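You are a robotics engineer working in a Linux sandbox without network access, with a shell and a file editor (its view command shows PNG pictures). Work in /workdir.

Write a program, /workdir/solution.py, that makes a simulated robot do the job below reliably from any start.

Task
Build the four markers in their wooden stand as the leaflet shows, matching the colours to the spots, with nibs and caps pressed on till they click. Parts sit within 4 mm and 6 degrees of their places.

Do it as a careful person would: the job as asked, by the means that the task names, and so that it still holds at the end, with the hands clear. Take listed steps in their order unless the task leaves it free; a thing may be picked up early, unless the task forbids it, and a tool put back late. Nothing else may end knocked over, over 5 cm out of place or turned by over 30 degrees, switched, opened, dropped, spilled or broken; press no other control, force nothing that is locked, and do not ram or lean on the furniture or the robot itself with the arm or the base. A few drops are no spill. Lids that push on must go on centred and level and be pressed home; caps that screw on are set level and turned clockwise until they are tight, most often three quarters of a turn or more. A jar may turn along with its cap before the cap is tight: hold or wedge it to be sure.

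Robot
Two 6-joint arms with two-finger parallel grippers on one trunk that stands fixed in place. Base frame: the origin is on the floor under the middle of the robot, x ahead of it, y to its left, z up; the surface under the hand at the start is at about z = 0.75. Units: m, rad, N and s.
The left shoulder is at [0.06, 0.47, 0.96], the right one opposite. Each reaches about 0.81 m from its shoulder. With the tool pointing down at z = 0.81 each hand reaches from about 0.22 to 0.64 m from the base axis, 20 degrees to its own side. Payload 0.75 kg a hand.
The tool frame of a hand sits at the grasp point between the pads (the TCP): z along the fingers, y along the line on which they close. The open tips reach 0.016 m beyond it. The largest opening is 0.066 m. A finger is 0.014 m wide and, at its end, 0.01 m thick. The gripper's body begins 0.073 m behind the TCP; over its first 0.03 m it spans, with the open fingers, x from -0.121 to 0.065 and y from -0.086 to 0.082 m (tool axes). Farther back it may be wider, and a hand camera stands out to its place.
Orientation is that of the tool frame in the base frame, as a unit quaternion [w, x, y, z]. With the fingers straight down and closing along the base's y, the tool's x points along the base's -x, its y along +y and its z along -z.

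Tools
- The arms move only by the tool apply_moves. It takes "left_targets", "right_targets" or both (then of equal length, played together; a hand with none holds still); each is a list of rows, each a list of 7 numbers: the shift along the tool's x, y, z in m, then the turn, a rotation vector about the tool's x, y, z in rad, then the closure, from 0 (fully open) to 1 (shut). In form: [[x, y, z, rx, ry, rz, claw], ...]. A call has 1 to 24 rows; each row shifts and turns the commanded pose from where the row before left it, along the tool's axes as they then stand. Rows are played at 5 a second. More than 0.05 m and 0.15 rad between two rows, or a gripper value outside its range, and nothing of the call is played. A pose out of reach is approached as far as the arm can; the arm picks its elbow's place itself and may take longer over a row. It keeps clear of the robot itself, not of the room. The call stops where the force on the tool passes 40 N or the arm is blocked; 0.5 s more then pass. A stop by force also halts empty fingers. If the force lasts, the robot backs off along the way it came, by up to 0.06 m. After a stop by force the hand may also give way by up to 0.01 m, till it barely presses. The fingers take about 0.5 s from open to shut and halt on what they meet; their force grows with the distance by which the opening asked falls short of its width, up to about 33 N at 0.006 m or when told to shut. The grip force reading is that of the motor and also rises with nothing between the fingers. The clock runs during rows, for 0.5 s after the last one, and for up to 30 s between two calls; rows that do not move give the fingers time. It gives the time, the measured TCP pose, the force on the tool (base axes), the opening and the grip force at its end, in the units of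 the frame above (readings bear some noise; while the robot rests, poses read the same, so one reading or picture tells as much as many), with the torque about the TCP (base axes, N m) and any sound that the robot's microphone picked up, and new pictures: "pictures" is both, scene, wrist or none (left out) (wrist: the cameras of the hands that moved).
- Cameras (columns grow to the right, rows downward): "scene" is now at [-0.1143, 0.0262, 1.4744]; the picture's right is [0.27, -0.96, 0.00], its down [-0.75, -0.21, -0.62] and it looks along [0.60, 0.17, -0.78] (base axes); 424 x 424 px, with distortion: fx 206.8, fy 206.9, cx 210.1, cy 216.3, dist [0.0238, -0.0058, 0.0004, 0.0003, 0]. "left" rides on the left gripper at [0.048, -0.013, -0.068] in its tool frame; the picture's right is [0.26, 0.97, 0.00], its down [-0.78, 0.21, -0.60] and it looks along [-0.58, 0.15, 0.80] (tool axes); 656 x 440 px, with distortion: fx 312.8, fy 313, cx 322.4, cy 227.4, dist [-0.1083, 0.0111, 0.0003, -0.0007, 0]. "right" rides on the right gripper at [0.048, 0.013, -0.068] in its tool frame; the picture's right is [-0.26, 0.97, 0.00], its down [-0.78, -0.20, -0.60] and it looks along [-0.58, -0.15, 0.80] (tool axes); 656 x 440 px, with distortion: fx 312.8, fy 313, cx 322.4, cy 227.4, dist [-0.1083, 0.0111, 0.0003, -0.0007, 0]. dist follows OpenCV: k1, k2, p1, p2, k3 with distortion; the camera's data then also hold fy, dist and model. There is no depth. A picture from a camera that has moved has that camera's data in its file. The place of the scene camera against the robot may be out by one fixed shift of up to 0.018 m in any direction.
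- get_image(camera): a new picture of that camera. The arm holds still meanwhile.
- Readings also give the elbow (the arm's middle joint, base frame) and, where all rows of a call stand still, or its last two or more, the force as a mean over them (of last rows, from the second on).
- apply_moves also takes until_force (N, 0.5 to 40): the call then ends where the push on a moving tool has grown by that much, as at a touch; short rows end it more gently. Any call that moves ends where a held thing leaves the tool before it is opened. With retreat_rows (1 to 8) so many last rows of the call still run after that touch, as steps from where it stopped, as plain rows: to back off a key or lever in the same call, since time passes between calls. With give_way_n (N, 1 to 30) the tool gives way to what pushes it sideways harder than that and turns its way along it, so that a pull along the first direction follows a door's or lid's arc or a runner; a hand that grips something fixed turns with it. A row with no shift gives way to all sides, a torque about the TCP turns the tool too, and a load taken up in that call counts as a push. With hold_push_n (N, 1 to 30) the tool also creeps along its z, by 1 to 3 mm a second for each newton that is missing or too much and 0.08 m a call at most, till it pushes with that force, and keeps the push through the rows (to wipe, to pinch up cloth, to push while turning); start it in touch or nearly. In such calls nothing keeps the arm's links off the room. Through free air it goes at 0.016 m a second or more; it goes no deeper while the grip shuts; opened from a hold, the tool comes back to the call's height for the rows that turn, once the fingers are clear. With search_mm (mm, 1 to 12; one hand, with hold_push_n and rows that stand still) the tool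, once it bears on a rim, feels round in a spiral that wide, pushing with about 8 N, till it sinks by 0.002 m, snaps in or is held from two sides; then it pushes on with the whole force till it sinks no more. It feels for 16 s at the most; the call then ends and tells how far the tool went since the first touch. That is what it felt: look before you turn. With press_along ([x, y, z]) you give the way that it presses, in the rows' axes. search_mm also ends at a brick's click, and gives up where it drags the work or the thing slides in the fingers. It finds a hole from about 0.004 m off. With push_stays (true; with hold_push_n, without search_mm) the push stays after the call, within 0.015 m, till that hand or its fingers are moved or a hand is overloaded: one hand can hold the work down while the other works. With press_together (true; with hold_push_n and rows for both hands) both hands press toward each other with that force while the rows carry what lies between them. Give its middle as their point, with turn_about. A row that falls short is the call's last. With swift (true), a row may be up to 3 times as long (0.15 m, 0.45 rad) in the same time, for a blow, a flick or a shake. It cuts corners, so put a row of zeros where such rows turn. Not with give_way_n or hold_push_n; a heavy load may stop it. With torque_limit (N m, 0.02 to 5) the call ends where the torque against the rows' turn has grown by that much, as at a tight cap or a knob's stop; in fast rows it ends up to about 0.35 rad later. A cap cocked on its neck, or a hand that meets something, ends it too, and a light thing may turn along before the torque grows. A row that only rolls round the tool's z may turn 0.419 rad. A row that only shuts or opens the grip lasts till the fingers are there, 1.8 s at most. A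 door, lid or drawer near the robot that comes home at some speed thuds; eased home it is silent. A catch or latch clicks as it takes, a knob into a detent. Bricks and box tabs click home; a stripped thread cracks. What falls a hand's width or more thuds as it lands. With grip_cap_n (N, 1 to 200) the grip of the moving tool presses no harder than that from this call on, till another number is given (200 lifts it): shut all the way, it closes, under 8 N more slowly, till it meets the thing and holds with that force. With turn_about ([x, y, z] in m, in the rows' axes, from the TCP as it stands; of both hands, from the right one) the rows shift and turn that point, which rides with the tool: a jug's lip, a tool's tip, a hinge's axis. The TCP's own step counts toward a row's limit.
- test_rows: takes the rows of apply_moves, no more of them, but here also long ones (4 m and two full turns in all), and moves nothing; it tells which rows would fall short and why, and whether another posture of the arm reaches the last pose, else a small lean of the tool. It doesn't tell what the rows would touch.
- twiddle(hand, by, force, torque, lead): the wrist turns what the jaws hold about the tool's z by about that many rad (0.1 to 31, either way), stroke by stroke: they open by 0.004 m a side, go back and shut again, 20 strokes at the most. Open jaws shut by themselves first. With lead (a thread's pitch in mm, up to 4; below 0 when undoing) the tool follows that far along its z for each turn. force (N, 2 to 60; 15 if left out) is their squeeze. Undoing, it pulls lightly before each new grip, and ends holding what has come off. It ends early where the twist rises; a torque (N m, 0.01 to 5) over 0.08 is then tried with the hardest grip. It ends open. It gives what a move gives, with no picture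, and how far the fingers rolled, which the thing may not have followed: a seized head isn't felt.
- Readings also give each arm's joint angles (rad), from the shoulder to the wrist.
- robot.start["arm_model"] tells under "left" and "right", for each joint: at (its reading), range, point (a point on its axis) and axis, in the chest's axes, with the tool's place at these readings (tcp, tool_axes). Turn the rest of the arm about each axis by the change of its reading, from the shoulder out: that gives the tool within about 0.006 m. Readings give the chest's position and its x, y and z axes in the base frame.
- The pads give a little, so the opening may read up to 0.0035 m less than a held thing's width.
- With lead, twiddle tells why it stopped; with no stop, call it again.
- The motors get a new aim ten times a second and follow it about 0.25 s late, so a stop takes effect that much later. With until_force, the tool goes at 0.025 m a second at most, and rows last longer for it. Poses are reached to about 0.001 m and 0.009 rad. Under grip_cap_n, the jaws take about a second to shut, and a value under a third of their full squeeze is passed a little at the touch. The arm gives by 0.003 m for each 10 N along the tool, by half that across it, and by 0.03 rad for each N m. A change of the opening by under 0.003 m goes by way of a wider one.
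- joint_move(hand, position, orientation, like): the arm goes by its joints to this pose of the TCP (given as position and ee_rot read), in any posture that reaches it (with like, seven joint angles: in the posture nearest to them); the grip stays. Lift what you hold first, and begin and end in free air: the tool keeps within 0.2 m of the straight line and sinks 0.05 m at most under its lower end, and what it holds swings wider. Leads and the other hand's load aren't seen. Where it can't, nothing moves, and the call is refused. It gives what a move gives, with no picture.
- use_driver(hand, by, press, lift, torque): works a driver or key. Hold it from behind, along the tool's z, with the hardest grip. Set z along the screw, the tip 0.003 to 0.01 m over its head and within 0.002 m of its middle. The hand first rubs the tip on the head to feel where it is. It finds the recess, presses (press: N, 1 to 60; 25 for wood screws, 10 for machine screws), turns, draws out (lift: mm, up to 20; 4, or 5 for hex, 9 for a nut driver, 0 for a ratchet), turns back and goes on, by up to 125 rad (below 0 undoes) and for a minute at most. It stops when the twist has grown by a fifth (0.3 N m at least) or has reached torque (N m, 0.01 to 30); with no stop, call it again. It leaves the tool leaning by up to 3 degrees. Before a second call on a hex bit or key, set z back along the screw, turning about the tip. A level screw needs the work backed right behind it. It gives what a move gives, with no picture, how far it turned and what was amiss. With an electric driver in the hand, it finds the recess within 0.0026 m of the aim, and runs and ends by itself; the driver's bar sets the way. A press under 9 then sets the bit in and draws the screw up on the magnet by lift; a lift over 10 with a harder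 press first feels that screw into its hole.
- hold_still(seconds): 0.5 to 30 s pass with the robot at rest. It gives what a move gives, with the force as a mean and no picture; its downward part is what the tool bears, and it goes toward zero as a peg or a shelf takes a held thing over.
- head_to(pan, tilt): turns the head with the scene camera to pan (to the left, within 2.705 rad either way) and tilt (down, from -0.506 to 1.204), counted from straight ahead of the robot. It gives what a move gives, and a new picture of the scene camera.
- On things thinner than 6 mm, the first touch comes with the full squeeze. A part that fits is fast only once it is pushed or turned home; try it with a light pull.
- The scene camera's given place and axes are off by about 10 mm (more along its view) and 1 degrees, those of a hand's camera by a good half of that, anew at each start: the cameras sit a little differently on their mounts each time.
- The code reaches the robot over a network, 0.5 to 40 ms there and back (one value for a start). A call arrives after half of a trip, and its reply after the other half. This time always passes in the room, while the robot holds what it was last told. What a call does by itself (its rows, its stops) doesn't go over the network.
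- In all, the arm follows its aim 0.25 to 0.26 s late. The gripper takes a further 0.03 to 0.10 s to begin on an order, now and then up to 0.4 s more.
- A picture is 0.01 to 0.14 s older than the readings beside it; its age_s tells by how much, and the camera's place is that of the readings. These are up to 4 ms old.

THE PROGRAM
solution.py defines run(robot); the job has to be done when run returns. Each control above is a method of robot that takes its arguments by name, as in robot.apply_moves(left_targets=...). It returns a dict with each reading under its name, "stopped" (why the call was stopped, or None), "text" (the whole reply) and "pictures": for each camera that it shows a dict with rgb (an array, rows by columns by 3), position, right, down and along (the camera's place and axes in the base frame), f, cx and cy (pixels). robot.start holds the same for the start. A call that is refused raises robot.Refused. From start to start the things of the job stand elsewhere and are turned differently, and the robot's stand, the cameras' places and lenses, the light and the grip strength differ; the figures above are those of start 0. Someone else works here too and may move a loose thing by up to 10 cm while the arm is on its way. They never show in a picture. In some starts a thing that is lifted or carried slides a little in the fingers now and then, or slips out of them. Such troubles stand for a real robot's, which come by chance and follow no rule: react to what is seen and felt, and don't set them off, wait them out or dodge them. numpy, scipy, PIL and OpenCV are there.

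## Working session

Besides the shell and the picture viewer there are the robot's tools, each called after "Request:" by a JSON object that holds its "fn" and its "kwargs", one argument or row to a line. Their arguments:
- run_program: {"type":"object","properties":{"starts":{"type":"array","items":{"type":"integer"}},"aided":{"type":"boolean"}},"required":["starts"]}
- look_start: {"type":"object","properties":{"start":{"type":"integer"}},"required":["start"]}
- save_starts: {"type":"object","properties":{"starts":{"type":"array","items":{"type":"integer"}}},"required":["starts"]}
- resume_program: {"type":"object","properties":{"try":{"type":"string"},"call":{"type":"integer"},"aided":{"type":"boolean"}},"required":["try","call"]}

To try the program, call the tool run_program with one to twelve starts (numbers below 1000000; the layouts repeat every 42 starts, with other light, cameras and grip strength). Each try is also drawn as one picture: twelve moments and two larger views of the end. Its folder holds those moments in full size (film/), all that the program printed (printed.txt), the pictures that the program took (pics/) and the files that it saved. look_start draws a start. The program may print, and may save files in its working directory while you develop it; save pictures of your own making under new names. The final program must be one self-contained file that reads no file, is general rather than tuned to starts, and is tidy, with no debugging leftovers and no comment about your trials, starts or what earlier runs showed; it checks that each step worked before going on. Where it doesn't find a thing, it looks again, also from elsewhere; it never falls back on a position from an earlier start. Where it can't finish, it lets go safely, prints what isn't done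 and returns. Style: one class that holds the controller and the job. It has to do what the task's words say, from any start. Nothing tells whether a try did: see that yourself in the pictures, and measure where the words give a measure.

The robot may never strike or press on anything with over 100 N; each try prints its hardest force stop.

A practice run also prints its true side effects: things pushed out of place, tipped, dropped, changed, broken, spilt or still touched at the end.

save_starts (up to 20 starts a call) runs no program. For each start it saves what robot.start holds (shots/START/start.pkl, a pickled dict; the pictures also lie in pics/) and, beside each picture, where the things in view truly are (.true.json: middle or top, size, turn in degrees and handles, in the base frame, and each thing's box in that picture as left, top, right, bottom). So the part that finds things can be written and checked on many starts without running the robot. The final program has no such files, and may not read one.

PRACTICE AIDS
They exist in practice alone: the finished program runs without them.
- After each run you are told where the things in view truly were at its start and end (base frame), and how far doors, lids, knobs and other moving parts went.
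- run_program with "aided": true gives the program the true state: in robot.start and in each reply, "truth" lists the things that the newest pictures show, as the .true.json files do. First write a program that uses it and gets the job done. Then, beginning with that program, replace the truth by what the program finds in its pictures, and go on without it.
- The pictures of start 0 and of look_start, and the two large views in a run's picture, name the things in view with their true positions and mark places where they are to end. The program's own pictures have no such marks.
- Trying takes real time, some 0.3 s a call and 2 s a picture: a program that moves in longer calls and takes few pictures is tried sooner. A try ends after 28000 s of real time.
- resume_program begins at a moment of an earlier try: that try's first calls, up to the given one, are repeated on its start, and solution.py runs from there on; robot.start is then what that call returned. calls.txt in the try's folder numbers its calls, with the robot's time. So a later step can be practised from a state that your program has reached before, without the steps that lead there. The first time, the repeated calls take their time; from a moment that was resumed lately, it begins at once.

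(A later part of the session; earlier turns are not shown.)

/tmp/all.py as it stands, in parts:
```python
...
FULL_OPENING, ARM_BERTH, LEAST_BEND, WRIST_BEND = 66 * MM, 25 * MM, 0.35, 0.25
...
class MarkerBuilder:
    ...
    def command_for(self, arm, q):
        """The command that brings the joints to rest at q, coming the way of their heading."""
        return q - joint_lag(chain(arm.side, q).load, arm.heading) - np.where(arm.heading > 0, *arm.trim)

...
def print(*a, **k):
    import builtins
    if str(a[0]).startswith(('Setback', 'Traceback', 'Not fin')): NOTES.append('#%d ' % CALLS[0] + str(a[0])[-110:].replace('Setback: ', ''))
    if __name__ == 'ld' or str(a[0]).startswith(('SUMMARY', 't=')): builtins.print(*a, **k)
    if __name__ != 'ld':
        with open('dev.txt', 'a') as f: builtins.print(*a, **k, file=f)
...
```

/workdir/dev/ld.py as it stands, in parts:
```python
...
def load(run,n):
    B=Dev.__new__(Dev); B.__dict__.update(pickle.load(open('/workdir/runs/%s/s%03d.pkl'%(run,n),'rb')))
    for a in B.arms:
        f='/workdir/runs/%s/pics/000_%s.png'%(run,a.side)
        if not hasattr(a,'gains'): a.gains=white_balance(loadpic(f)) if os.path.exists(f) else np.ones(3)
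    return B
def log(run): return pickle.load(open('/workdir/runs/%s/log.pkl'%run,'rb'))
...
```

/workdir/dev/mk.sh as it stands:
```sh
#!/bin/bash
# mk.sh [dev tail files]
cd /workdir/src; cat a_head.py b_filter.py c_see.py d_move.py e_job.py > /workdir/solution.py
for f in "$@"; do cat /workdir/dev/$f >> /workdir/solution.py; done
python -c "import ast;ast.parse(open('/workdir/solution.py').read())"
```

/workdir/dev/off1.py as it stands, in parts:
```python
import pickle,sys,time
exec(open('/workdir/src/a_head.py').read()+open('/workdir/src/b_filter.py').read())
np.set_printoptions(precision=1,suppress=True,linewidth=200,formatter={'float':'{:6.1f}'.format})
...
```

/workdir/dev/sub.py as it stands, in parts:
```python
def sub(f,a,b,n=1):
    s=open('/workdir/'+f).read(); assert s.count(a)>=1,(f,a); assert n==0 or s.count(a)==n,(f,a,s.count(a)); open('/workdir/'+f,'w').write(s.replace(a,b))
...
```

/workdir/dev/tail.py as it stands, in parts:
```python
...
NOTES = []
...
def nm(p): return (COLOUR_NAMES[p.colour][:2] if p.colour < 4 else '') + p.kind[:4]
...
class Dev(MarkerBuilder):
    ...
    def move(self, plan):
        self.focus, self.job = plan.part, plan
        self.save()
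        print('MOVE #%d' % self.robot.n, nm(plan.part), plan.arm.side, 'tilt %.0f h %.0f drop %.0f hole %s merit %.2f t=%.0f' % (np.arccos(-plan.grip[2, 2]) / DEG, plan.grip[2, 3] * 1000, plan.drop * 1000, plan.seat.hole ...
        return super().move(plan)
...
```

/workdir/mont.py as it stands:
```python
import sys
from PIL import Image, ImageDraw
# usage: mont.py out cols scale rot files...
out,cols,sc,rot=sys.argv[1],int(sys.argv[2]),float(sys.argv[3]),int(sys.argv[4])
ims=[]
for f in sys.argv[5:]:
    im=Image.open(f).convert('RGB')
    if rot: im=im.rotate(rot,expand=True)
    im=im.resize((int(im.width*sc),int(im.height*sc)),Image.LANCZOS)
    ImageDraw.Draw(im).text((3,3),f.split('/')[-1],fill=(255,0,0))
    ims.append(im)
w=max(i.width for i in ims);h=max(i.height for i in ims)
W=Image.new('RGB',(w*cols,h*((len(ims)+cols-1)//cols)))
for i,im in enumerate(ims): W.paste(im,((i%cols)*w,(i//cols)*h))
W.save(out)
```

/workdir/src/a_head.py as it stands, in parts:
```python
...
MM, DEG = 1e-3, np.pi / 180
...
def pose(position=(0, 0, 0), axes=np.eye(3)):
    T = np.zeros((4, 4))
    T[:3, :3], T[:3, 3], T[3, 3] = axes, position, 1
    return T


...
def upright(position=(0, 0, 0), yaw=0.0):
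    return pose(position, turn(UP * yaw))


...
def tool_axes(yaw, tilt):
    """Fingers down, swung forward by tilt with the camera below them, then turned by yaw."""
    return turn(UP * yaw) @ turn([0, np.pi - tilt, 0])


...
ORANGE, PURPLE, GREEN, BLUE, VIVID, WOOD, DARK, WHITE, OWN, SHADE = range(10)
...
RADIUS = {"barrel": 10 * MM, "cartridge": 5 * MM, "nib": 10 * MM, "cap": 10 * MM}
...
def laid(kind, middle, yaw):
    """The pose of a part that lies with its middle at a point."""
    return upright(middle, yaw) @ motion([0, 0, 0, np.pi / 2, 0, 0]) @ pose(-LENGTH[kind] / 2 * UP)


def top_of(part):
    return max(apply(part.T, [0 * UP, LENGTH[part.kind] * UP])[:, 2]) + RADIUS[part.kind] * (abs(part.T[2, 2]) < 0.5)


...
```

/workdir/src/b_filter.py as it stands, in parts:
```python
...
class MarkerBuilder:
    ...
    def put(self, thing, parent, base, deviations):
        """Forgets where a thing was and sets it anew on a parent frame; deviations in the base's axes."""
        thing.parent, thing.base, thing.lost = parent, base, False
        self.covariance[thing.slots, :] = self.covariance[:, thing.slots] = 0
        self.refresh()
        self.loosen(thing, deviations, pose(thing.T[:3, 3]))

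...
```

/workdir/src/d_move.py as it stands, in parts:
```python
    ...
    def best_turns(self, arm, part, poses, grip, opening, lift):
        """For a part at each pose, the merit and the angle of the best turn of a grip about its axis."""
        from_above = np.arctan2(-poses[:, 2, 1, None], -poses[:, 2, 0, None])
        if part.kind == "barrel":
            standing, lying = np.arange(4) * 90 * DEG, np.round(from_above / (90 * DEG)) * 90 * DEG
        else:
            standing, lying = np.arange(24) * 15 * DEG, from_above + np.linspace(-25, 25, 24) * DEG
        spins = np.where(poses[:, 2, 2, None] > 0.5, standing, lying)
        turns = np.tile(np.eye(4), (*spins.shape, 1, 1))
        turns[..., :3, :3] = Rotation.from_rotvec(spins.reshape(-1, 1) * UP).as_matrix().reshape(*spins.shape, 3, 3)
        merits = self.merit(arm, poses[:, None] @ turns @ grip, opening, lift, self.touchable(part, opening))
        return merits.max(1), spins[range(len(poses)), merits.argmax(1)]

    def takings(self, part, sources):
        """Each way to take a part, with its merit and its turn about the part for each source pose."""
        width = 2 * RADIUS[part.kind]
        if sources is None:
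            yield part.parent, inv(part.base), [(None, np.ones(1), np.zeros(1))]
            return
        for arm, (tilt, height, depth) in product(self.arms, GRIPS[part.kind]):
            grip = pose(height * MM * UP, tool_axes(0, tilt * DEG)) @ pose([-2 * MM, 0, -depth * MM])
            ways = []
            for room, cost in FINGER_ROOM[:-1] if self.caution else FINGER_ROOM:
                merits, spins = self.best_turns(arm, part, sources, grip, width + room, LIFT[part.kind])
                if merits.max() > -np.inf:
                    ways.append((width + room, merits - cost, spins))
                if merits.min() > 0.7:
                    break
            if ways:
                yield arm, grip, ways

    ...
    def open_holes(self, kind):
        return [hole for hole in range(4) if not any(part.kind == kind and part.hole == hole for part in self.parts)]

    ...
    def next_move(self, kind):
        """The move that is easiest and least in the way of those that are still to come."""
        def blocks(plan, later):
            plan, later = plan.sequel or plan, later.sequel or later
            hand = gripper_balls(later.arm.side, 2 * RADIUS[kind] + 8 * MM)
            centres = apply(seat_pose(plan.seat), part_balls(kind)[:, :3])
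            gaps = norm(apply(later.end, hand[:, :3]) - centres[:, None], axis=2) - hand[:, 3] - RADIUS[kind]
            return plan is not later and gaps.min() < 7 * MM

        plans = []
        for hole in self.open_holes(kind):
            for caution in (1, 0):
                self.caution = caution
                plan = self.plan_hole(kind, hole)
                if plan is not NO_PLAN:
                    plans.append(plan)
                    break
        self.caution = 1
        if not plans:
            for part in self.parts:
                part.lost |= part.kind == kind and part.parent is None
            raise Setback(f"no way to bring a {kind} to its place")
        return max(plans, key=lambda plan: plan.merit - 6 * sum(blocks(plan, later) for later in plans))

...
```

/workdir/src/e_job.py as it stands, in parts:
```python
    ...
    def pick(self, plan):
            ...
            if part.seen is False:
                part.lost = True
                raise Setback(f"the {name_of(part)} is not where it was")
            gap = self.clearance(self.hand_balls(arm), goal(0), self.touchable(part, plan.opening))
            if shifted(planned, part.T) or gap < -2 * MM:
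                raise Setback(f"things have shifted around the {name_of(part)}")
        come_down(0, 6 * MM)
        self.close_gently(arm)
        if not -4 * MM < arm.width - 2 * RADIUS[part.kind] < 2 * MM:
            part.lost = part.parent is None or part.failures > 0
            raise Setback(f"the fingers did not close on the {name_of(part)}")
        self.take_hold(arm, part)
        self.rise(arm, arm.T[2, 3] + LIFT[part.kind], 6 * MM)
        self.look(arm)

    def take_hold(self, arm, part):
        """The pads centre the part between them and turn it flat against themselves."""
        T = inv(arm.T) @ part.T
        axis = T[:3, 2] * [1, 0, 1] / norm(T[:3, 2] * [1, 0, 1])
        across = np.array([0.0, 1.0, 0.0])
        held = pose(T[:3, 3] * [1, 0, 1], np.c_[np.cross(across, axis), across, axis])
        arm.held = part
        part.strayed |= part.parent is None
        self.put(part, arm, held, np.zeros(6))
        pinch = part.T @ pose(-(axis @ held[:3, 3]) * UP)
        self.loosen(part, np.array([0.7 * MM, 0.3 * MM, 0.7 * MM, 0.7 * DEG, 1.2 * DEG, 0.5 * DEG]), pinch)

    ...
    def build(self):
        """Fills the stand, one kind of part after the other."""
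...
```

View /tmp/a.png

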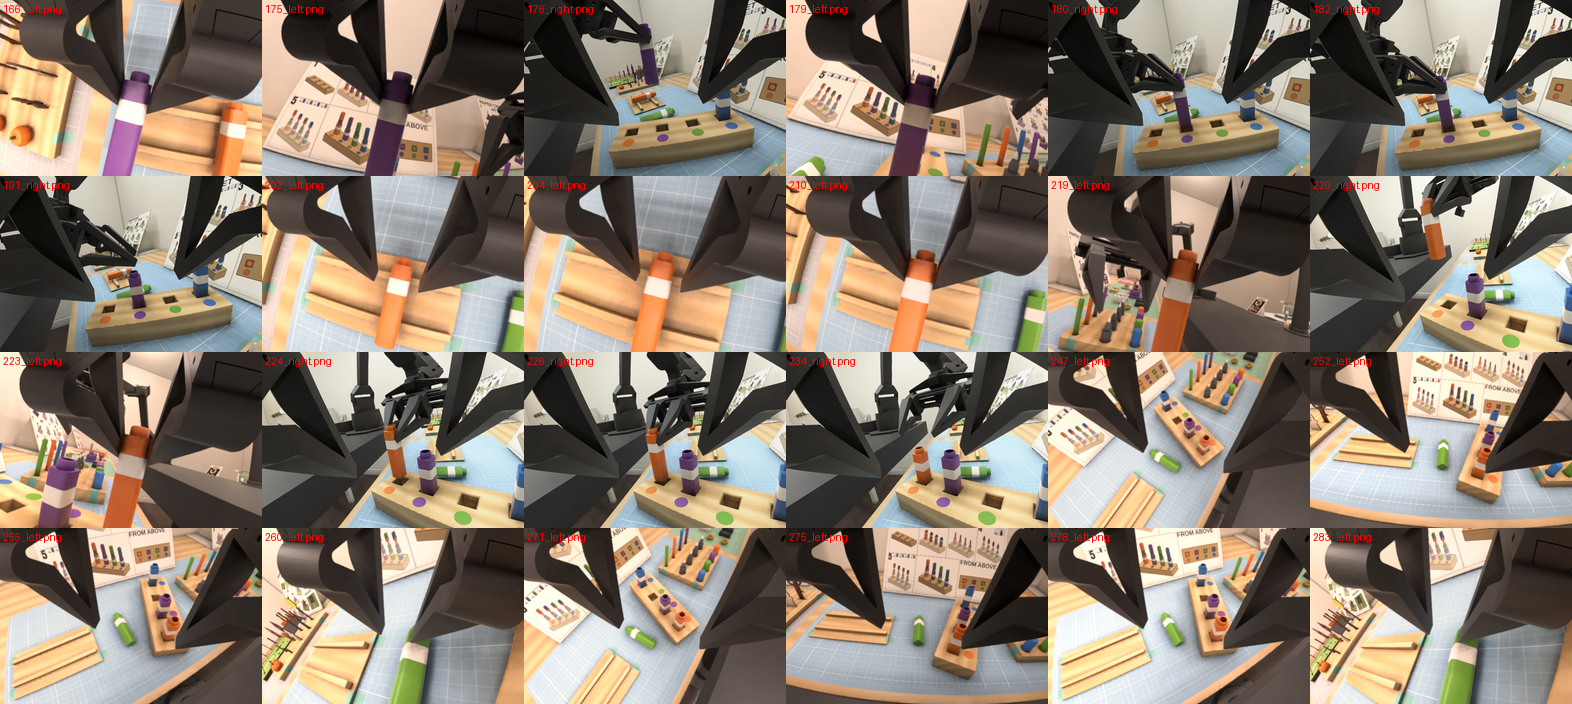

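```bash
cd /workdir/dev; cat x0.py; ./mk.sh tail.py x0.py; sed -n 1,40p ../src/b_filter.py; cat ../runs/068_start244182/calls.txt | sed -n '88,135p' | tr '\n' ';'
```

```text
RESUME=None
def main(B):
    B.work()
GOOD_FIT, SURE_FIT = 0.5, 0.62


def spread(shift, tilt, lift=None, spin=None):
    """Standard deviations of a pose, from mm and degrees."""
    return np.r_[np.array([shift, shift, shift if lift is None else lift]) * MM,
                 np.array([tilt, tilt, tilt if spin is None else spin]) * DEG]


# How exactly parts sit in their seats.
IN_RACK, IN_STAND, ON_BARREL = spread(0.4, 0.6, 0.1, 0), spread(0.4, 0.15, 0.3, 1), spread(0.2, 0.1, 0.4, 0)

# Ways to hold a part: tilt of the fingers against its axis in degrees, then height on the part and
# distance beyond the TCP in mm.
GRIPS = {
    "barrel": [*product((60, 70, 80, 90), (46, 58, 69), [8]), *product((20, 35, 50), [69], [2]), (115, 46, 8)],
    "cartridge": [*product((15, 25, 35, 45, 55), (70, 84), [2]), *product((60, 75, 90, 115), [66], [13])],
    "nib": [*product((15, 25, 35, 45, 55), [23], [2]), *product((60, 75, 90, 115), [17], [8])],
    "cap": [*product((15, 25, 35, 45, 55), [25], [2]), *product((60, 75, 90, 115), [22], [8])],
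}
# How much wider than a part the fingers may open, and what that costs a plan.
FINGER_ROOM = ((16 * MM, 0), (10 * MM, 0.15), (7 * MM, 0.33), (4 * MM, 3))
# How high in mm over its seat a part may be let go, once the seat guides it.
DROPS = {"barrel": (0, 8, 16), "cartridge": (18, 28, 42), "nib": (0,), "cap": (0,)}
PRESSED = ("nib", "cap")
LIFT = {"barrel": 45 * MM, "cartridge": 30 * MM, "nib": 25 * MM, "cap": 25 * MM}
# Heights in mm of each part's lower end: in a finished marker, where it meets a tight fit on its way
# there, and where it first meets anything.
SEATS = {"barrel": (8, 36, 36), "cartridge": (8, 88, 88), "nib": (80, 88, 102), "cap": (105.7, 134, 134)}
NO_PLAN = Record(merit=-np.inf)


def best_of(plans):
    return max([NO_PLAN, *plans], key=lambda plan: plan.merit)


class Setback(Exception):
    """A step that did not work out."""


88 134.1 s apply_moves;89 134.2 s get_image;90 136.0 s apply_moves;91 136.1 s get_image;92 137.9 s apply_moves;93 139.9 s apply_moves;94 140.8 s apply_moves;95 144.7 s apply_moves;96 145.9 s apply_moves;97 149.2 s apply_moves;98 150.6 s apply_moves;99 152.3 s apply_moves;100 153.8 s joint_move;101 154.8 s apply_moves;102 154.8 s get_image;103 157.6 s joint_move;104 158.9 s joint_move;105 159.9 s apply_moves;106 159.9 s get_image;107 162.0 s joint_move;108 162.9 s apply_moves;109 163.0 s get_image;110 173.2 s joint_move;111 175.1 s apply_moves;112 176.5 s apply_moves;113 176.5 s get_image;114 180.2 s apply_moves;115 181.4 s apply_moves;116 182.3 s apply_moves;117 210.6 s apply_moves;118 211.5 s joint_move;119 213.5 s apply_moves;120 214.8 s apply_moves;121 214.9 s get_image;122 217.0 s apply_moves;123 220.5 s apply_moves;124 221.8 s apply_moves;125 222.8 s apply_moves;126 232.5 s apply_moves;127 234.1 s joint_move;128 235.8 s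 apply_moves;129 237.2 s apply_moves;130 237.2 s get_image;131 239.0 s apply_moves;132 239.0 s get_image;133 241.0 s apply_moves;134 243.6 s apply_moves;135 245.1 s apply_moves;
```

Request:
{"fn": "run_program", "kwargs": {
  "starts": [244182],
  "aided": true
}}

```text
start 244182: the program ran to its end; ended at 974 s after 674 calls; force stops 0; side effects: none; picture: runs/069_start244182/film.png
truly, at the start (base frame, m): marker stand middle [0.357, 0.133, 0.768], turned -22.0 degrees; orange marker barrel middle [0.362, 0.375, 0.775], turned -90.0 degrees; orange ink cartridge middle [0.42, -0.055, 0.802], turned -90.0 degrees; purple marker barrel middle [0.366, 0.482, 0.775], turned -92.0 degrees; purple ink cartridge middle [0.42, -0.155, 0.802], turned -90.0 degrees; green marker barrel middle [0.356, 0.332, 0.775], turned -94.0 degrees; green ink cartridge middle [0.42, -0.005, 0.802], turned -90.0 degrees; blue marker barrel middle [0.357, 0.429, 0.775], turned -91.0 degrees; blue ink cartridge middle [0.42, -0.105, 0.802], turned -90.0 degrees; marker nib middle [0.36, -0.005, 0.797], turned -90.0 degrees; orange round cap middle [0.3, -0.155, 0.789], turned -90.0 degrees; marker nib middle [0.36, -0.055, 0.797], turned -90.0 degrees; purple round cap middle [0.3, -0.105, 0.789], turned -90.0 degrees; marker nib middle [0.36, -0.105, 0.797], turned -90.0 degrees; green round cap middle [0.3, -0.055, 0.789], turned -90.0 degrees; marker nib middle [0.36, -0.155, 0.797], turned -90.0 degrees
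truly, at the end (base frame, m): marker stand middle [0.358, 0.131, 0.768], turned -22.0 degrees; orange marker barrel middle [0.286, 0.168, 0.802], turned 158.0 degrees; purple marker barrel middle [0.337, 0.149, 0.802], turned -112.0 degrees; green marker barrel middle [0.387, 0.128, 0.802], turned -112.0 degrees; blue marker barrel middle [0.436, 0.108, 0.802], turned -112.0 degrees; marker nib middle [0.286, 0.168, 0.865], turned 113.0 degrees; orange round cap middle [0.286, 0.168, 0.883], turned 52.0 degrees; marker nib middle [0.436, 0.108, 0.865], turned -69.0 degrees; purple round cap middle [0.337, 0.149, 0.883], turned 38.0 degrees; marker nib middle [0.337, 0.149, 0.865], turned 143.0 degrees; green round cap middle [0.387, 0.128, 0.883], turned -7.0 degrees; marker nib middle [0.387, 0.128, 0.865], turned 159.0 degrees; blue round cap middle [0.436, 0.108, 0.883], turned -52.0 degrees; wooden pumpkin middle [0.31, 0.63, 0.775], turned -90.0 degrees; plywood bat middle [0.358, 0.622, 0.772], turned -90.0 degrees; plywood ghost middle [0.4, 0.62, 0.788], turned -90.0 degrees
SUMMARY ['#635 the stand is not where it was']
t=974 calls=674 cpu=163
```

```bash
cd /workdir; cp dev/solution_067.py solution.py; python mont.py /tmp/a.png 3 0.75 180 runs/068_start244182/pics/{112,125,129,133,138,147,158,260,283}_left.png; python - <<'E'
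import json,numpy as np
for n in (133,138,147,260,283):
    d=json.load(open('/workdir/runs/068_start244182/pics/%03d_left.json'%n)); print(n,{k:np.round(d[k],3).tolist() for k in ('position','along','right')})
E
ls runs/069_start244182/*.pkl | head -8; grep MOVE runs/069_start244182/dev.txt | head -5; sed -n 1,97p src/d_move.py
```

```text
133 {'position': [0.221, 0.285, 1.007], 'along': [0.51, -0.307, -0.803], 'right': [0.528, 0.849, 0.011]}
138 {'position': [0.359, 0.268, 0.88], 'along': [0.089, -0.347, -0.934], 'right': [-0.155, 0.921, -0.357]}
147 {'position': [0.369, 0.281, 0.873], 'along': [0.093, -0.493, -0.865], 'right': [-0.15, 0.852, -0.502]}
260 {'position': [0.335, 0.184, 0.852], 'along': [0.597, 0.557, -0.577], 'right': [-0.198, 0.8, 0.566]}
283 {'position': [0.336, 0.186, 0.85], 'along': [0.597, 0.554, -0.58], 'right': [-0.193, 0.801, 0.567]}
runs/069_start244182/log.pkl
runs/069_start244182/s042.pkl
runs/069_start244182/s082.pkl
runs/069_start244182/s122.pkl
runs/069_start244182/s163.pkl
runs/069_start244182/s203.pkl
runs/069_start244182/s243.pkl
runs/069_start244182/s279.pkl
MOVE #42 blbarr left tilt 60 h 75 drop 0 hole 3 merit 1.08 t=53
MOVE #82 grbarr left tilt 60 h 75 drop 0 hole 2 merit 1.10 t=112
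MOVE #122 pubarr left tilt 60 h 75 drop 0 hole 1 merit 1.09 t=172
MOVE #163 orbarr left tilt 60 h 75 drop 0 hole 0 merit 1.07 t=234
MOVE #203 grcart left tilt 25 h 87 drop 18 hole 2 merit 1.83 t=292
    # -------------------------------------------------------------------------------------- moving

    def reading_for(self, arm, T, near):
        """The joint readings at which the tool truly has the pose T."""
        q = joints_for(arm.side, T, near)
        if np.isnan(q).any():
            raise Setback(f"the {arm.side} arm cannot reach there")
        return np.clip(q - self.joint_error(arm, chain(arm.side, q).load), *JOINT_RANGE)

    def command_for(self, arm, q):
        """The command that brings the joints to rest at q, coming the way of their heading."""
        return q - joint_lag(chain(arm.side, q).load, arm.heading) - np.where(arm.heading > 0, *arm.trim)

    def play(self, arm, commands, **options):
        """Plays joint commands as rows."""
        stops = [arm.command]
        for command in commands:
            change = abs(command - stops[-1])
            count = int(max(change.sum() / 0.14, change @ JOINT_LEVERS / 0.048)) + 1
            stops += list(np.linspace(stops[-1], command, count + 1)[1:])
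        for first in range(0, len(stops) - 1, 24):
            poses = [chain(arm.side, q).T for q in stops[first:first + 25]]
            rows = [[*step_between(A, B).tolist(), 1 - arm.opening / FULL_OPENING] for A, B in zip(poses, poses[1:])]
            self.check(arm, poses[-1], self.robot.apply_moves(**{arm.side + "_targets": rows}, **options))

    def check(self, moved, commanded, reply):
        """Reads the reply to a move, and gives up the step if it fell short or a part was lost."""
        self.read(reply)
        trouble = reply["stopped"] or ("out of reach" in reply["text"] and f"the {moved.side} arm fell short")
        moved.command = moved.q if trouble else joints_for(moved.side, commanded, moved.q)
        for arm in self.arms:
            if arm.held and arm.width < 2 * RADIUS[arm.held.kind] - 5 * MM:
                part, arm.held = arm.held, None
                self.put(part, None, part.T, np.zeros(6))
                part.lost = True
                raise Setback(f"the {name_of(part)} slipped out")
        if trouble:
            raise Setback(trouble)

    def set_opening(self, arm, opening):
        arm.opening = min(opening, FULL_OPENING)
        self.play(arm, [arm.command] * 2)

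    def close_gently(self, arm):
        """Shuts the fingers slowly till they meet something, and only then squeezes in full."""
        arm.opening = 0
        try:
            self.play(arm, [arm.command] * 2, grip_cap_n=5)
        finally:
            self.play(arm, [arm.command] * 2, grip_cap_n=200)

    def steer(self, arm, q, goals, pace):
        """Moves the tool from the readings q straight through the goals, pace at a row.

        A joint that turns round first takes up its play. Returns the readings aimed at.
        """
        start, command, commands = chain(arm.side, q + self.joint_error(arm, arm.load)).T, arm.command, []
        for A, B in zip([start, *goals], goals):
            step = step_between(A, B)
            count = int(max(norm(step[:3]), norm(step[3:]) / 5) / pace) + 1
            for share in np.arange(1, count + 1) / count:
                aim = self.reading_for(arm, A @ motion(step * share), q)
                moves = abs(aim - q) > 1.1e-3
                turning = moves & (np.sign(aim - q) != arm.heading)
                arm.heading = np.where(moves, np.sign(aim - q), arm.heading)
                if turning.any():
                    command = np.where(turning, self.command_for(arm, q), command)
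                    commands.append(command)
                q = np.where(moves, aim, q)
                command = np.where(moves, self.command_for(arm, q), command)
                commands.append(command)
        self.play(arm, commands + [command] * 2)
        return q

    def drive(self, arm, goal, pace=15 * MM):
        """Moves the tool straight through free air, and learns from its miss."""
        start = arm.q
        aim = self.steer(arm, start, [goal], pace)
        miss = np.clip(arm.q - aim, -0.02, 0.02) * (aim != start)
        arm.trim += 0.5 * miss * np.where([arm.heading > 0, arm.heading < 0], 1, 0.4)

    def swing(self, arm, q):
        """Moves by the joints to the readings q."""
        arm.heading = np.where(q > arm.q, 1, -1)
        arm.trim[:] = 0
        command = self.command_for(arm, q)
        T = chain(arm.side, command).T
        try:
            reply = self.robot.joint_move(
                hand=arm.side, position=T[:3, 3].tolist(),
                orientation=np.roll(Rotation.from_matrix(T[:3, :3]).as_quat(), 1).tolist(),
                like=np.insert(command * JOINT_SIGNS[arm.side], 2, 0).tolist())
        except self.robot.Refused:
            self.play(arm, np.linspace(arm.command, command, 8)[1:])
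        else:
            self.check(arm, T, reply)
```

View /tmp/a.png

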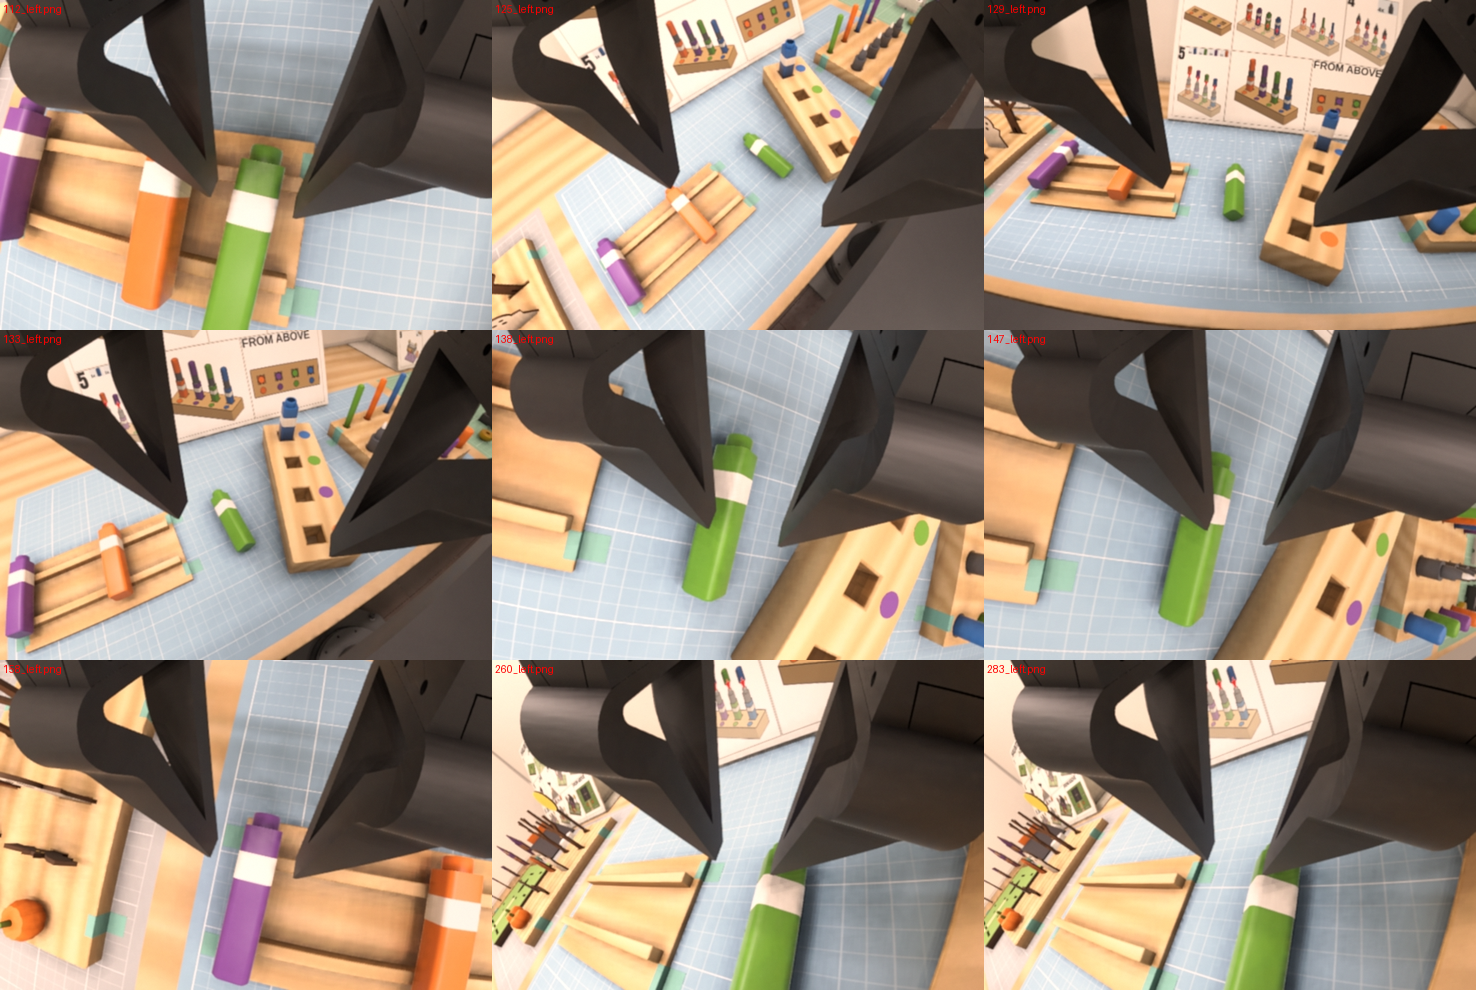

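```bash
cd /workdir; grep -n "def put" -A32 src/b_filter.py; python - <<'E'
import sys; sys.path.insert(0,'/workdir/dev')
from sub import *
sub('src/a_head.py','''def top_of(part):''','''def on_edge(kind, T):
    """Whether a part is a barrel that lies on one of its edges. It is then held across its corners."""
    return kind == "barrel" and min(abs(T[2, :2])) > np.sin(18 * DEG)


def width_to_grip(kind, T):
    return 2 * RADIUS[kind] + 5 * MM * on_edge(kind, T)


def top_of(part):''')
sub('src/d_move.py','''            standing, lying = np.arange(4) * 90 * DEG, np.round(from_above / (90 * DEG)) * 90 * DEG
''','''            roll = np.arctan2(-grip[0, 1], grip[1, 1])
            standing, lying = np.arange(4) * 90 * DEG, np.round((from_above - roll) / (90 * DEG)) * 90 * DEG
''')
sub('src/d_move.py','''        width = 2 * RADIUS[part.kind]
        if sources is None:
            yield part.parent, inv(part.base), [(None, np.ones(1), np.zeros(1))]
            return
''','''        if sources is None:
            yield part.parent, inv(part.base), [(None, np.ones(1), np.zeros(1))]
            return
        width, roll = width_to_grip(part.kind, sources[0]), 45 * DEG * on_edge(part.kind, sources[0])
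''')
sub('src/d_move.py','tool_axes(0, tilt * DEG)) @ pose([-2','tool_axes(roll, tilt * DEG)) @ pose([-2')
sub('src/d_move.py','''        """The move that is easiest and least in the way of those that are still to come."""
''','''        """The move that is easiest and least in the way of those to come. Fallen parts go first."""
''')
sub('src/d_move.py','''        plans = []
        for hole in self.open_holes(kind):
''','''        def worth(plan):
            fallen = plan.part.strayed and plan.part.T[2, 2] < 0.5
            return plan.merit + 4 * fallen - 6 * sum(blocks(plan, later) for later in plans)

        plans = []
        for hole in self.open_holes(kind):
''')
sub('src/d_move.py','''key=lambda plan: plan.merit - 6 * sum(blocks(plan, later) for later in plans))''','key=worth)')
sub('src/e_job.py','''arm.width - 2 * RADIUS[part.kind] < 2 * MM''','''arm.width - width_to_grip(part.kind, planned) < 2 * MM''')
sub('src/e_job.py','''        self.take_hold(arm, part)
''','''        self.take_hold(arm, part, on_edge(part.kind, planned))
''')
sub('src/e_job.py','''    def take_hold(self, arm, part):
        """The pads centre the part between them and turn it flat against themselves."""
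''','''    def take_hold(self, arm, part, by_corners):
        """The pads centre the part between them and turn its sides or its corners against themselves."""
''')
sub('src/e_job.py','''        self.put(part, arm, held, np.zeros(6))
''','''        self.put(part, arm, held @ upright(yaw=45 * DEG * by_corners), np.zeros(6))
''')
E
grep -n "take_hold" src/*.py dev/tail.py; cat > /tmp/p.py <<'E'
import sys,time; sys.path.insert(0,'/workdir/dev')
from ld import *
for n,label in ((82,'blue in'),):
  for roll in (25,35,45,-40):
    B=load('069_start244182',n); g=B.parts[GREEN]
    B.put(g,None,laid('barrel',[0.357,0.237,0.7622],90*DEG)@upright(yaw=roll*DEG),np.zeros(6)); g.strayed=True
    t=time.time(); p=B.next_move('barrel')
    T=p.part.T@p.grip
    print(roll,g.T[:3,2],nm(p.part),p.arm.side,'merit %.2f'%p.merit,'hole',p.seat.hole,'open',p.opening*1000,'toolz',T[:3,2]*10,'tooly',T[:3,1]*10,'%.1fs'%(time.time()-t))
E
python /tmp/p.py; python - <<'E'
import pickle
L=pickle.load(open('/workdir/runs/069_start244182/log.pkl','rb'))
print([round(e[3]['left_width']*1000,1) for e in L[:210] if e[1]=='apply_moves' and e[2].get('grip_cap_n')==200])
E
```

```text
142:    def put(self, thing, parent, base, deviations):
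143-        """Forgets where a thing was and sets it anew on a parent frame; deviations in the base's axes."""
144-        thing.parent, thing.base, thing.lost = parent, base, False
145-        self.covariance[thing.slots, :] = self.covariance[:, thing.slots] = 0
146-        self.refresh()
147-        self.loosen(thing, deviations, pose(thing.T[:3, 3]))
148-
149-    def read(self, reply):
150-        """Takes in the readings; the errors that no model explains fade as a joint travels."""
151-        self.reply = reply
152-        self.clicked |= any(word in str(reply.get("heard")) for word in ("snap", "click"))
153-        for arm in self.arms:
154-            q = np.delete(reply[arm.side + "_joint angles"], 2) * JOINT_SIGNS[arm.side]
155-            kept = np.exp(-abs(q - arm.q) / 0.3 - 0.1 * (abs(q - arm.q) > 1e-3))
156-            self.state[arm.drift] *= kept
157-            self.covariance[arm.drift, :] *= kept[:, None]
158-            self.covariance[:, arm.drift] *= kept
159-            self.covariance[arm.drift, arm.drift] += (1 - kept ** 2) * DRIFT ** 2
160-            width = reply[arm.side + "_width"]
161-            for finger, sign in zip(arm.fingers, (1, -1)):
162-                finger.base[1, 3] += sign * (width - arm.width) / 2
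163-            arm.q, arm.load, arm.width = q, chain(arm.side, q).load, width
164-        self.refresh()
165-
166-    # -------------------------------------------------------------------------------------- seeing
167-
168-    def solids(self):
169-        return [frame for frame in self.frames if frame.shape and not frame.lost]
170-
171-    def doubt(self, thing, camera):
172-        """The standard deviation, across the line of sight, of where a camera expects a thing."""
173-        H, sight = self.relative_sensitivity(thing, camera)[:3], (inv(thing.T) @ camera.T)[:3, 3]
174-        H = np.cross(sight / norm(sight), H.T).T
src/e_job.py:189:        self.take_hold(arm, part, on_edge(part.kind, planned))
src/e_job.py:193:    def take_hold(self, arm, part, by_corners):
25 [1.0 -0.0 0.0] grbarr left merit 0.57 hole 2 open 35.0 toolz [-5.0 -3.0 -8.1] tooly [0.0 9.4 -3.4] 5.6s
35 [1.0 -0.0 0.0] grbarr left merit 0.68 hole 2 open 41.0 toolz [-5.0 -1.5 -8.5] tooly [0.0 9.8 -1.7] 3.9s
45 [1.0 -0.0 0.0] grbarr left merit 1.37 hole 2 open 41.0 toolz [-5.0 0.0 -8.7] tooly [0.0 10.0 0.0] 3.7s
-40 [1.0 -0.0 0.0] grbarr left merit 1.03 hole 2 open 41.0 toolz [-5.0 0.8 -8.6] tooly [0.0 10.0 0.9] 4.1s
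[18.8, 18.9, 18.9, 18.9]
```

```bash
cd /workdir/dev; cat > x12.py <<'E'
RESUME=('069_start244182',82)
def main(B):
    B.saving=False
    g=B.parts[GREEN]; g.strayed=g.lost=True; g.failures=1
    for a in B.arms:
        a.opening=FULL_OPENING; a.trim[:]=0; a.command=B.command_for(a,a.q)
    old=B.next_move
    def nxt(kind):
        if kind!='barrel' or not any(h==2 for h in B.open_holes('barrel')): raise KeyError('done')
        return old(kind)
    B.next_move=nxt
    oh=B.take_hold
    def th(arm,part,c):
        NOTES.append('hold %s corners %s width %.1f'%(nm(part),c,arm.width*1000)); oh(arm,part,c)
    B.take_hold=th
    try: B.build()
    except KeyError: pass
E
./mk.sh tail.py x12.py
```

```text
(no output)
```

Request:
{"fn": "resume_program", "kwargs": {
  "try": "068_start244182",
  "call": 101,
  "aided": true
}}

```text
start 244182: the program ran to its end; ended at 225 s after 54 calls; force stops 0; side effects: none; picture: runs/070_start244182/film.png
truly, at the start (base frame, m): marker stand middle [0.357, 0.133, 0.768], turned -22.0 degrees; orange marker barrel middle [0.362, 0.375, 0.775], turned -90.0 degrees; orange ink cartridge middle [0.42, -0.055, 0.802], turned -90.0 degrees; purple marker barrel middle [0.366, 0.482, 0.775], turned -92.0 degrees; purple ink cartridge middle [0.42, -0.155, 0.802], turned -90.0 degrees; green marker barrel middle [0.356, 0.332, 0.775], turned -94.0 degrees; green ink cartridge middle [0.42, -0.005, 0.802], turned -90.0 degrees; blue marker barrel middle [0.357, 0.429, 0.775], turned -91.0 degrees; blue ink cartridge middle [0.42, -0.105, 0.802], turned -90.0 degrees; marker nib middle [0.36, -0.005, 0.797], turned -90.0 degrees; orange round cap middle [0.3, -0.155, 0.789], turned -90.0 degrees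; marker nib middle [0.36, -0.055, 0.797], turned -90.0 degrees; purple round cap middle [0.3, -0.105, 0.789], turned -90.0 degrees; marker nib middle [0.36, -0.105, 0.797], turned -90.0 degrees; green round cap middle [0.3, -0.055, 0.789], turned -90.0 degrees; marker nib middle [0.36, -0.155, 0.797], turned -90.0 degrees
truly, at the end (base frame, m): marker stand middle [0.357, 0.133, 0.768], turned -22.0 degrees; orange marker barrel middle [0.362, 0.375, 0.775], turned -90.0 degrees; orange ink cartridge middle [0.42, -0.055, 0.802], turned -90.0 degrees; purple marker barrel middle [0.366, 0.482, 0.775], turned -92.0 degrees; purple ink cartridge middle [0.42, -0.155, 0.802], turned -90.0 degrees; green marker barrel middle [0.384, 0.13, 0.802], turned 158.0 degrees; green ink cartridge middle [0.42, -0.005, 0.802], turned -90.0 degrees; blue marker barrel middle [0.435, 0.109, 0.802], turned -112.0 degrees; blue ink cartridge middle [0.42, -0.105, 0.802], turned -90.0 degrees; marker nib middle [0.36, -0.005, 0.797], turned -90.0 degrees; orange round cap middle [0.3, -0.155, 0.789], turned -90.0 degrees; marker nib middle [0.36, -0.055, 0.797], turned -90.0 degrees; purple round cap middle [0.3, -0.105, 0.789], turned -90.0 degrees; marker nib middle [0.36, -0.105, 0.797], turned -90.0 degrees; green round cap middle [0.3, -0.055, 0.789], turned -90.0 degrees; marker nib middle [0.36, -0.155, 0.797], turned -90.0 degrees
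SUMMARY ['hold grbarr corners False width 18.7']
t=225 calls=136 cpu=12
```

```bash
cd /workdir; cut -c1-170 runs/070_start244182/dev.txt | head -30; ls runs/070_start244182/pics/*.png | xargs -n1 basename | tr '\n' ' '; python mont.py /tmp/a.png 3 0.7 180 $(ls runs/070_start244182/pics/*.png | grep -v 000_ | head -9)
```

```text
SEARCH #82 grbarr
 #85 look l jump[0.1 0.3 -0.3] R? SY n3 miss [] grbarr e[-89.9 11.0 11.4] z-30 t92 shNone stan e[3.5 2.8 -0.0] z0 t0
 #89 look l jump[0.2 0.2 -0.1] R? SY n2 miss [] grbarr e[-89.8 11.0 11.4] z-30 t92 shNone stan e[3.6 2.8 -0.0] z0 t0
 #93 look l jump[0.5 -0.2 -0.0] R? SY n3 miss [] grbarr e[7.2 4.1 -4.5] z-30 t92 shNone stan e[3.4 2.7 -0.0] z0 t0
 #96 look l jump[0.2 -0.0 0.3] R? SY n2 miss [] grbarr e[7.2 4.0 -4.4] z-30 t92 shNone stan e[3.5 2.6 -0.0] z0 t0
 #100 look l jump[0.2 -0.4 -0.2] R? SY n4 miss [] grbarr e[2.6 3.6 -0.6] z-30 t92 sh0.77 stan e[3.4 2.5 -0.1] z0 t0
FOUND #100 grbarr e[2.6 3.6 -0.6] z-30 t92 None None
MOVE #100 grbarr left tilt 90 h 60 drop 8 hole 2 merit 1.00 t=170
 #105 look l jump[0.4 -0.6 0.1] R? S? n2 miss [] grbarr e[3.4 3.9 -1.4] z-30 t92 sh0.79 stan e[3.3 2.6 -0.1] z0 t0
 #107 look l jump[-0.1 0.0 -0.1] R? S? n2 miss [] grbarr e[3.6 3.8 -1.5] z-30 t92 sh0.75 stan e[3.3 2.6 -0.1] z0 t0
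 #112 look l jump[-0.1 0.1 -0.1] R? S? n2 miss [] grbarr e[3.7 3.9 -0.3] z15 t94 sh0.73 stan e[3.3 2.6 -0.1] z0 t0
 #123 look l jump[0.0 -0.0 0.0] R? S? n1 miss [] grbarr e[5.8 4.7 -0.9] z116 t0 sh0.64 stan e[3.3 2.6 -0.1] z0 t0
 #124 look r jump[-0.1 0.2 0.5] R? SY n4 miss [] grbarr e[4.0 3.8 1.0] z116 t0 sh0.83 stan e[3.4 2.9 -0.1] z0 t0
 #126 look l jump[0.3 -0.0 0.5] R? S? n5 miss [] grbarr e[4.2 2.9 0.3] z46 t0 sh0.67 stan e[3.5 2.8 -0.1] z0 t0
 #127 look r jump[0.7 -0.6 -0.5] R? SY n3 miss [] grbarr e[4.2 3.0 0.1] z46 t0 sh0.77 stan e[3.5 2.8 -0.1] z0 t0
 #129 look r jump[-0.4 -0.1 0.2] R? SY n3 miss [] grbarr e[3.8 4.1 0.3] z39 t0 sh0.76 stan e[3.5 2.8 -0.1] z0 t0
  LOWER #129 est miss [-0.8 0.7]
 #130 steer miss[-0.0 -0.6 1.1] rot[0.2 -0.1 -0.0] F[-11.2, 4.9, 8.7] [-0.2 -0.7 21.1]
 #131 steer miss[-0.5 -0.5 0.6] rot[0.4 -0.0 0.3] F[-9.3, 4.0, 7.1] [-0.2 -0.6 8.6]
 #136 look r jump[-0.0 0.1 0.0] R? SY n3 miss [] grbarr e[4.2 3.3 0.0] z8 t0 sh0.76 stan e[3.7 2.5 -0.1] z0 t0
SUMMARY ['hold grbarr corners False width 18.7']
t=225 calls=136 cpu=12
128_left.png 132_left.png 137_left.png 140_left.png 145_left.png 151_left.png 153_left.png 159_left.png 171_left.png 172_right.png 175_left.png 176_right.png 178_right.png 186_right.png 
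```

View /tmp/a.png

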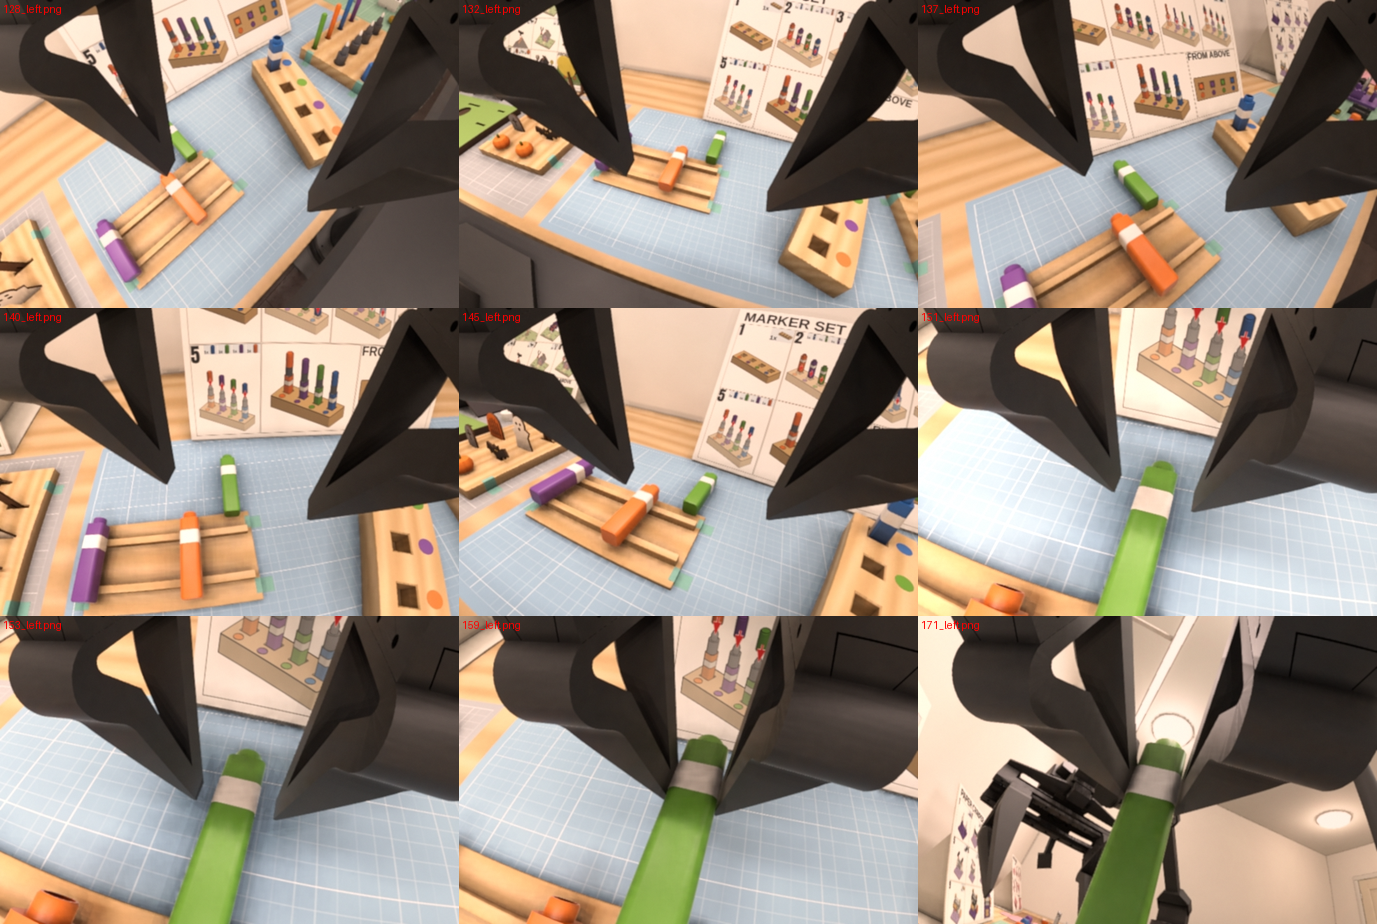

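Request:
{"fn": "resume_program", "kwargs": {
  "try": "068_start244182",
  "call": 101
}}

```text
start 244182: the program ran to its end; ended at 213 s after 42 calls; force stops 0; side effects: none; picture: runs/071_start244182/film.png
truly, at the start (base frame, m): marker stand middle [0.357, 0.133, 0.768], turned -22.0 degrees; orange marker barrel middle [0.362, 0.375, 0.775], turned -90.0 degrees; orange ink cartridge middle [0.42, -0.055, 0.802], turned -90.0 degrees; purple marker barrel middle [0.366, 0.482, 0.775], turned -92.0 degrees; purple ink cartridge middle [0.42, -0.155, 0.802], turned -90.0 degrees; green marker barrel middle [0.356, 0.332, 0.775], turned -94.0 degrees; green ink cartridge middle [0.42, -0.005, 0.802], turned -90.0 degrees; blue marker barrel middle [0.357, 0.429, 0.775], turned -91.0 degrees; blue ink cartridge middle [0.42, -0.105, 0.802], turned -90.0 degrees; marker nib middle [0.36, -0.005, 0.797], turned -90.0 degrees; orange round cap middle [0.3, -0.155, 0.789], turned -90.0 degrees; marker nib middle [0.36, -0.055, 0.797], turned -90.0 degrees; purple round cap middle [0.3, -0.105, 0.789], turned -90.0 degrees; marker nib middle [0.36, -0.105, 0.797], turned -90.0 degrees; green round cap middle [0.3, -0.055, 0.789], turned -90.0 degrees; marker nib middle [0.36, -0.155, 0.797], turned -90.0 degrees
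truly, at the end (base frame, m): marker stand middle [0.357, 0.133, 0.768], turned -22.0 degrees; orange marker barrel middle [0.362, 0.375, 0.775], turned -90.0 degrees; orange ink cartridge middle [0.42, -0.055, 0.802], turned -90.0 degrees; purple marker barrel middle [0.366, 0.482, 0.775], turned -92.0 degrees; purple ink cartridge middle [0.42, -0.155, 0.802], turned -90.0 degrees; green marker barrel middle [0.385, 0.13, 0.802], turned 158.0 degrees; green ink cartridge middle [0.42, -0.005, 0.802], turned -90.0 degrees; blue marker barrel middle [0.435, 0.109, 0.802], turned -112.0 degrees; blue ink cartridge middle [0.42, -0.105, 0.802], turned -90.0 degrees; marker nib middle [0.36, -0.005, 0.797], turned -90.0 degrees; orange round cap middle [0.3, -0.155, 0.789], turned -90.0 degrees; marker nib middle [0.36, -0.055, 0.797], turned -90.0 degrees; purple round cap middle [0.3, -0.105, 0.789], turned -90.0 degrees; marker nib middle [0.36, -0.105, 0.797], turned -90.0 degrees; green round cap middle [0.3, -0.055, 0.789], turned -90.0 degrees; marker nib middle [0.36, -0.155, 0.797], turned -90.0 degrees
SUMMARY ['hold grbarr corners False width 18.8']
t=213 calls=124 cpu=11
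```

```bash
cd /workdir; cut -c1-140 runs/071_start244182/dev.txt | head -8; python mont.py /tmp/a.png 3 0.7 180 $(ls runs/071_start244182/pics/*.png | grep -v 000_ | head -6); head -104 runs/068_start244182/calls.txt | tail -16 | tr '\n' ';'; echo; head -6 runs/071_start244182/calls.txt | tr '\n' ';'; ls runs/068_start244182/film
```

```text
SEARCH #82 grbarr
 #85 look l jump[0.1 0.1 -0.4] R? SY n3 miss [] grbarr ? shNone stan ?
 #89 look l jump[0.3 -0.4 -0.1] R? SY n4 miss [] grbarr ? sh0.75 stan ?
FOUND #89 grbarr ? None None
MOVE #89 grbarr left tilt 90 h 60 drop 8 hole 2 merit 0.96 t=158
 #93 look l jump[0.6 -0.4 -0.0] R? S? n2 miss [] grbarr ? sh0.76 stan ?
 #95 look l jump[0.3 -0.1 0.2] R? S? n2 miss [] grbarr ? sh0.75 stan ?
 #100 look l jump[-0.2 -0.2 -0.2] R? S? n2 miss [] grbarr ? sh0.74 stan ?
89 134.2 s get_image;90 136.0 s apply_moves;91 136.1 s get_image;92 137.9 s apply_moves;93 139.9 s apply_moves;94 140.8 s apply_moves;95 144.7 s apply_moves;96 145.9 s apply_moves;97 149.2 s apply_moves;98 150.6 s apply_moves;99 152.3 s apply_moves;100 153.8 s joint_move;101 154.8 s apply_moves;102 154.8 s get_image;103 157.6 s joint_move;104 158.9 s joint_move;
1 1.0 s joint_move;2 2.1 s joint_move;3 3.7 s joint_move;4 5.1 s joint_move;5 6.2 s joint_move;6 7.1 s apply_moves;00_0s.png
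01_22s.png
02_39s.png
03_68s.png
04_93s.png
05_113s.png
06_145s.png
07_173s.png
08_248s.png
09_309s.png
10_369s.png
11_460s.png
```

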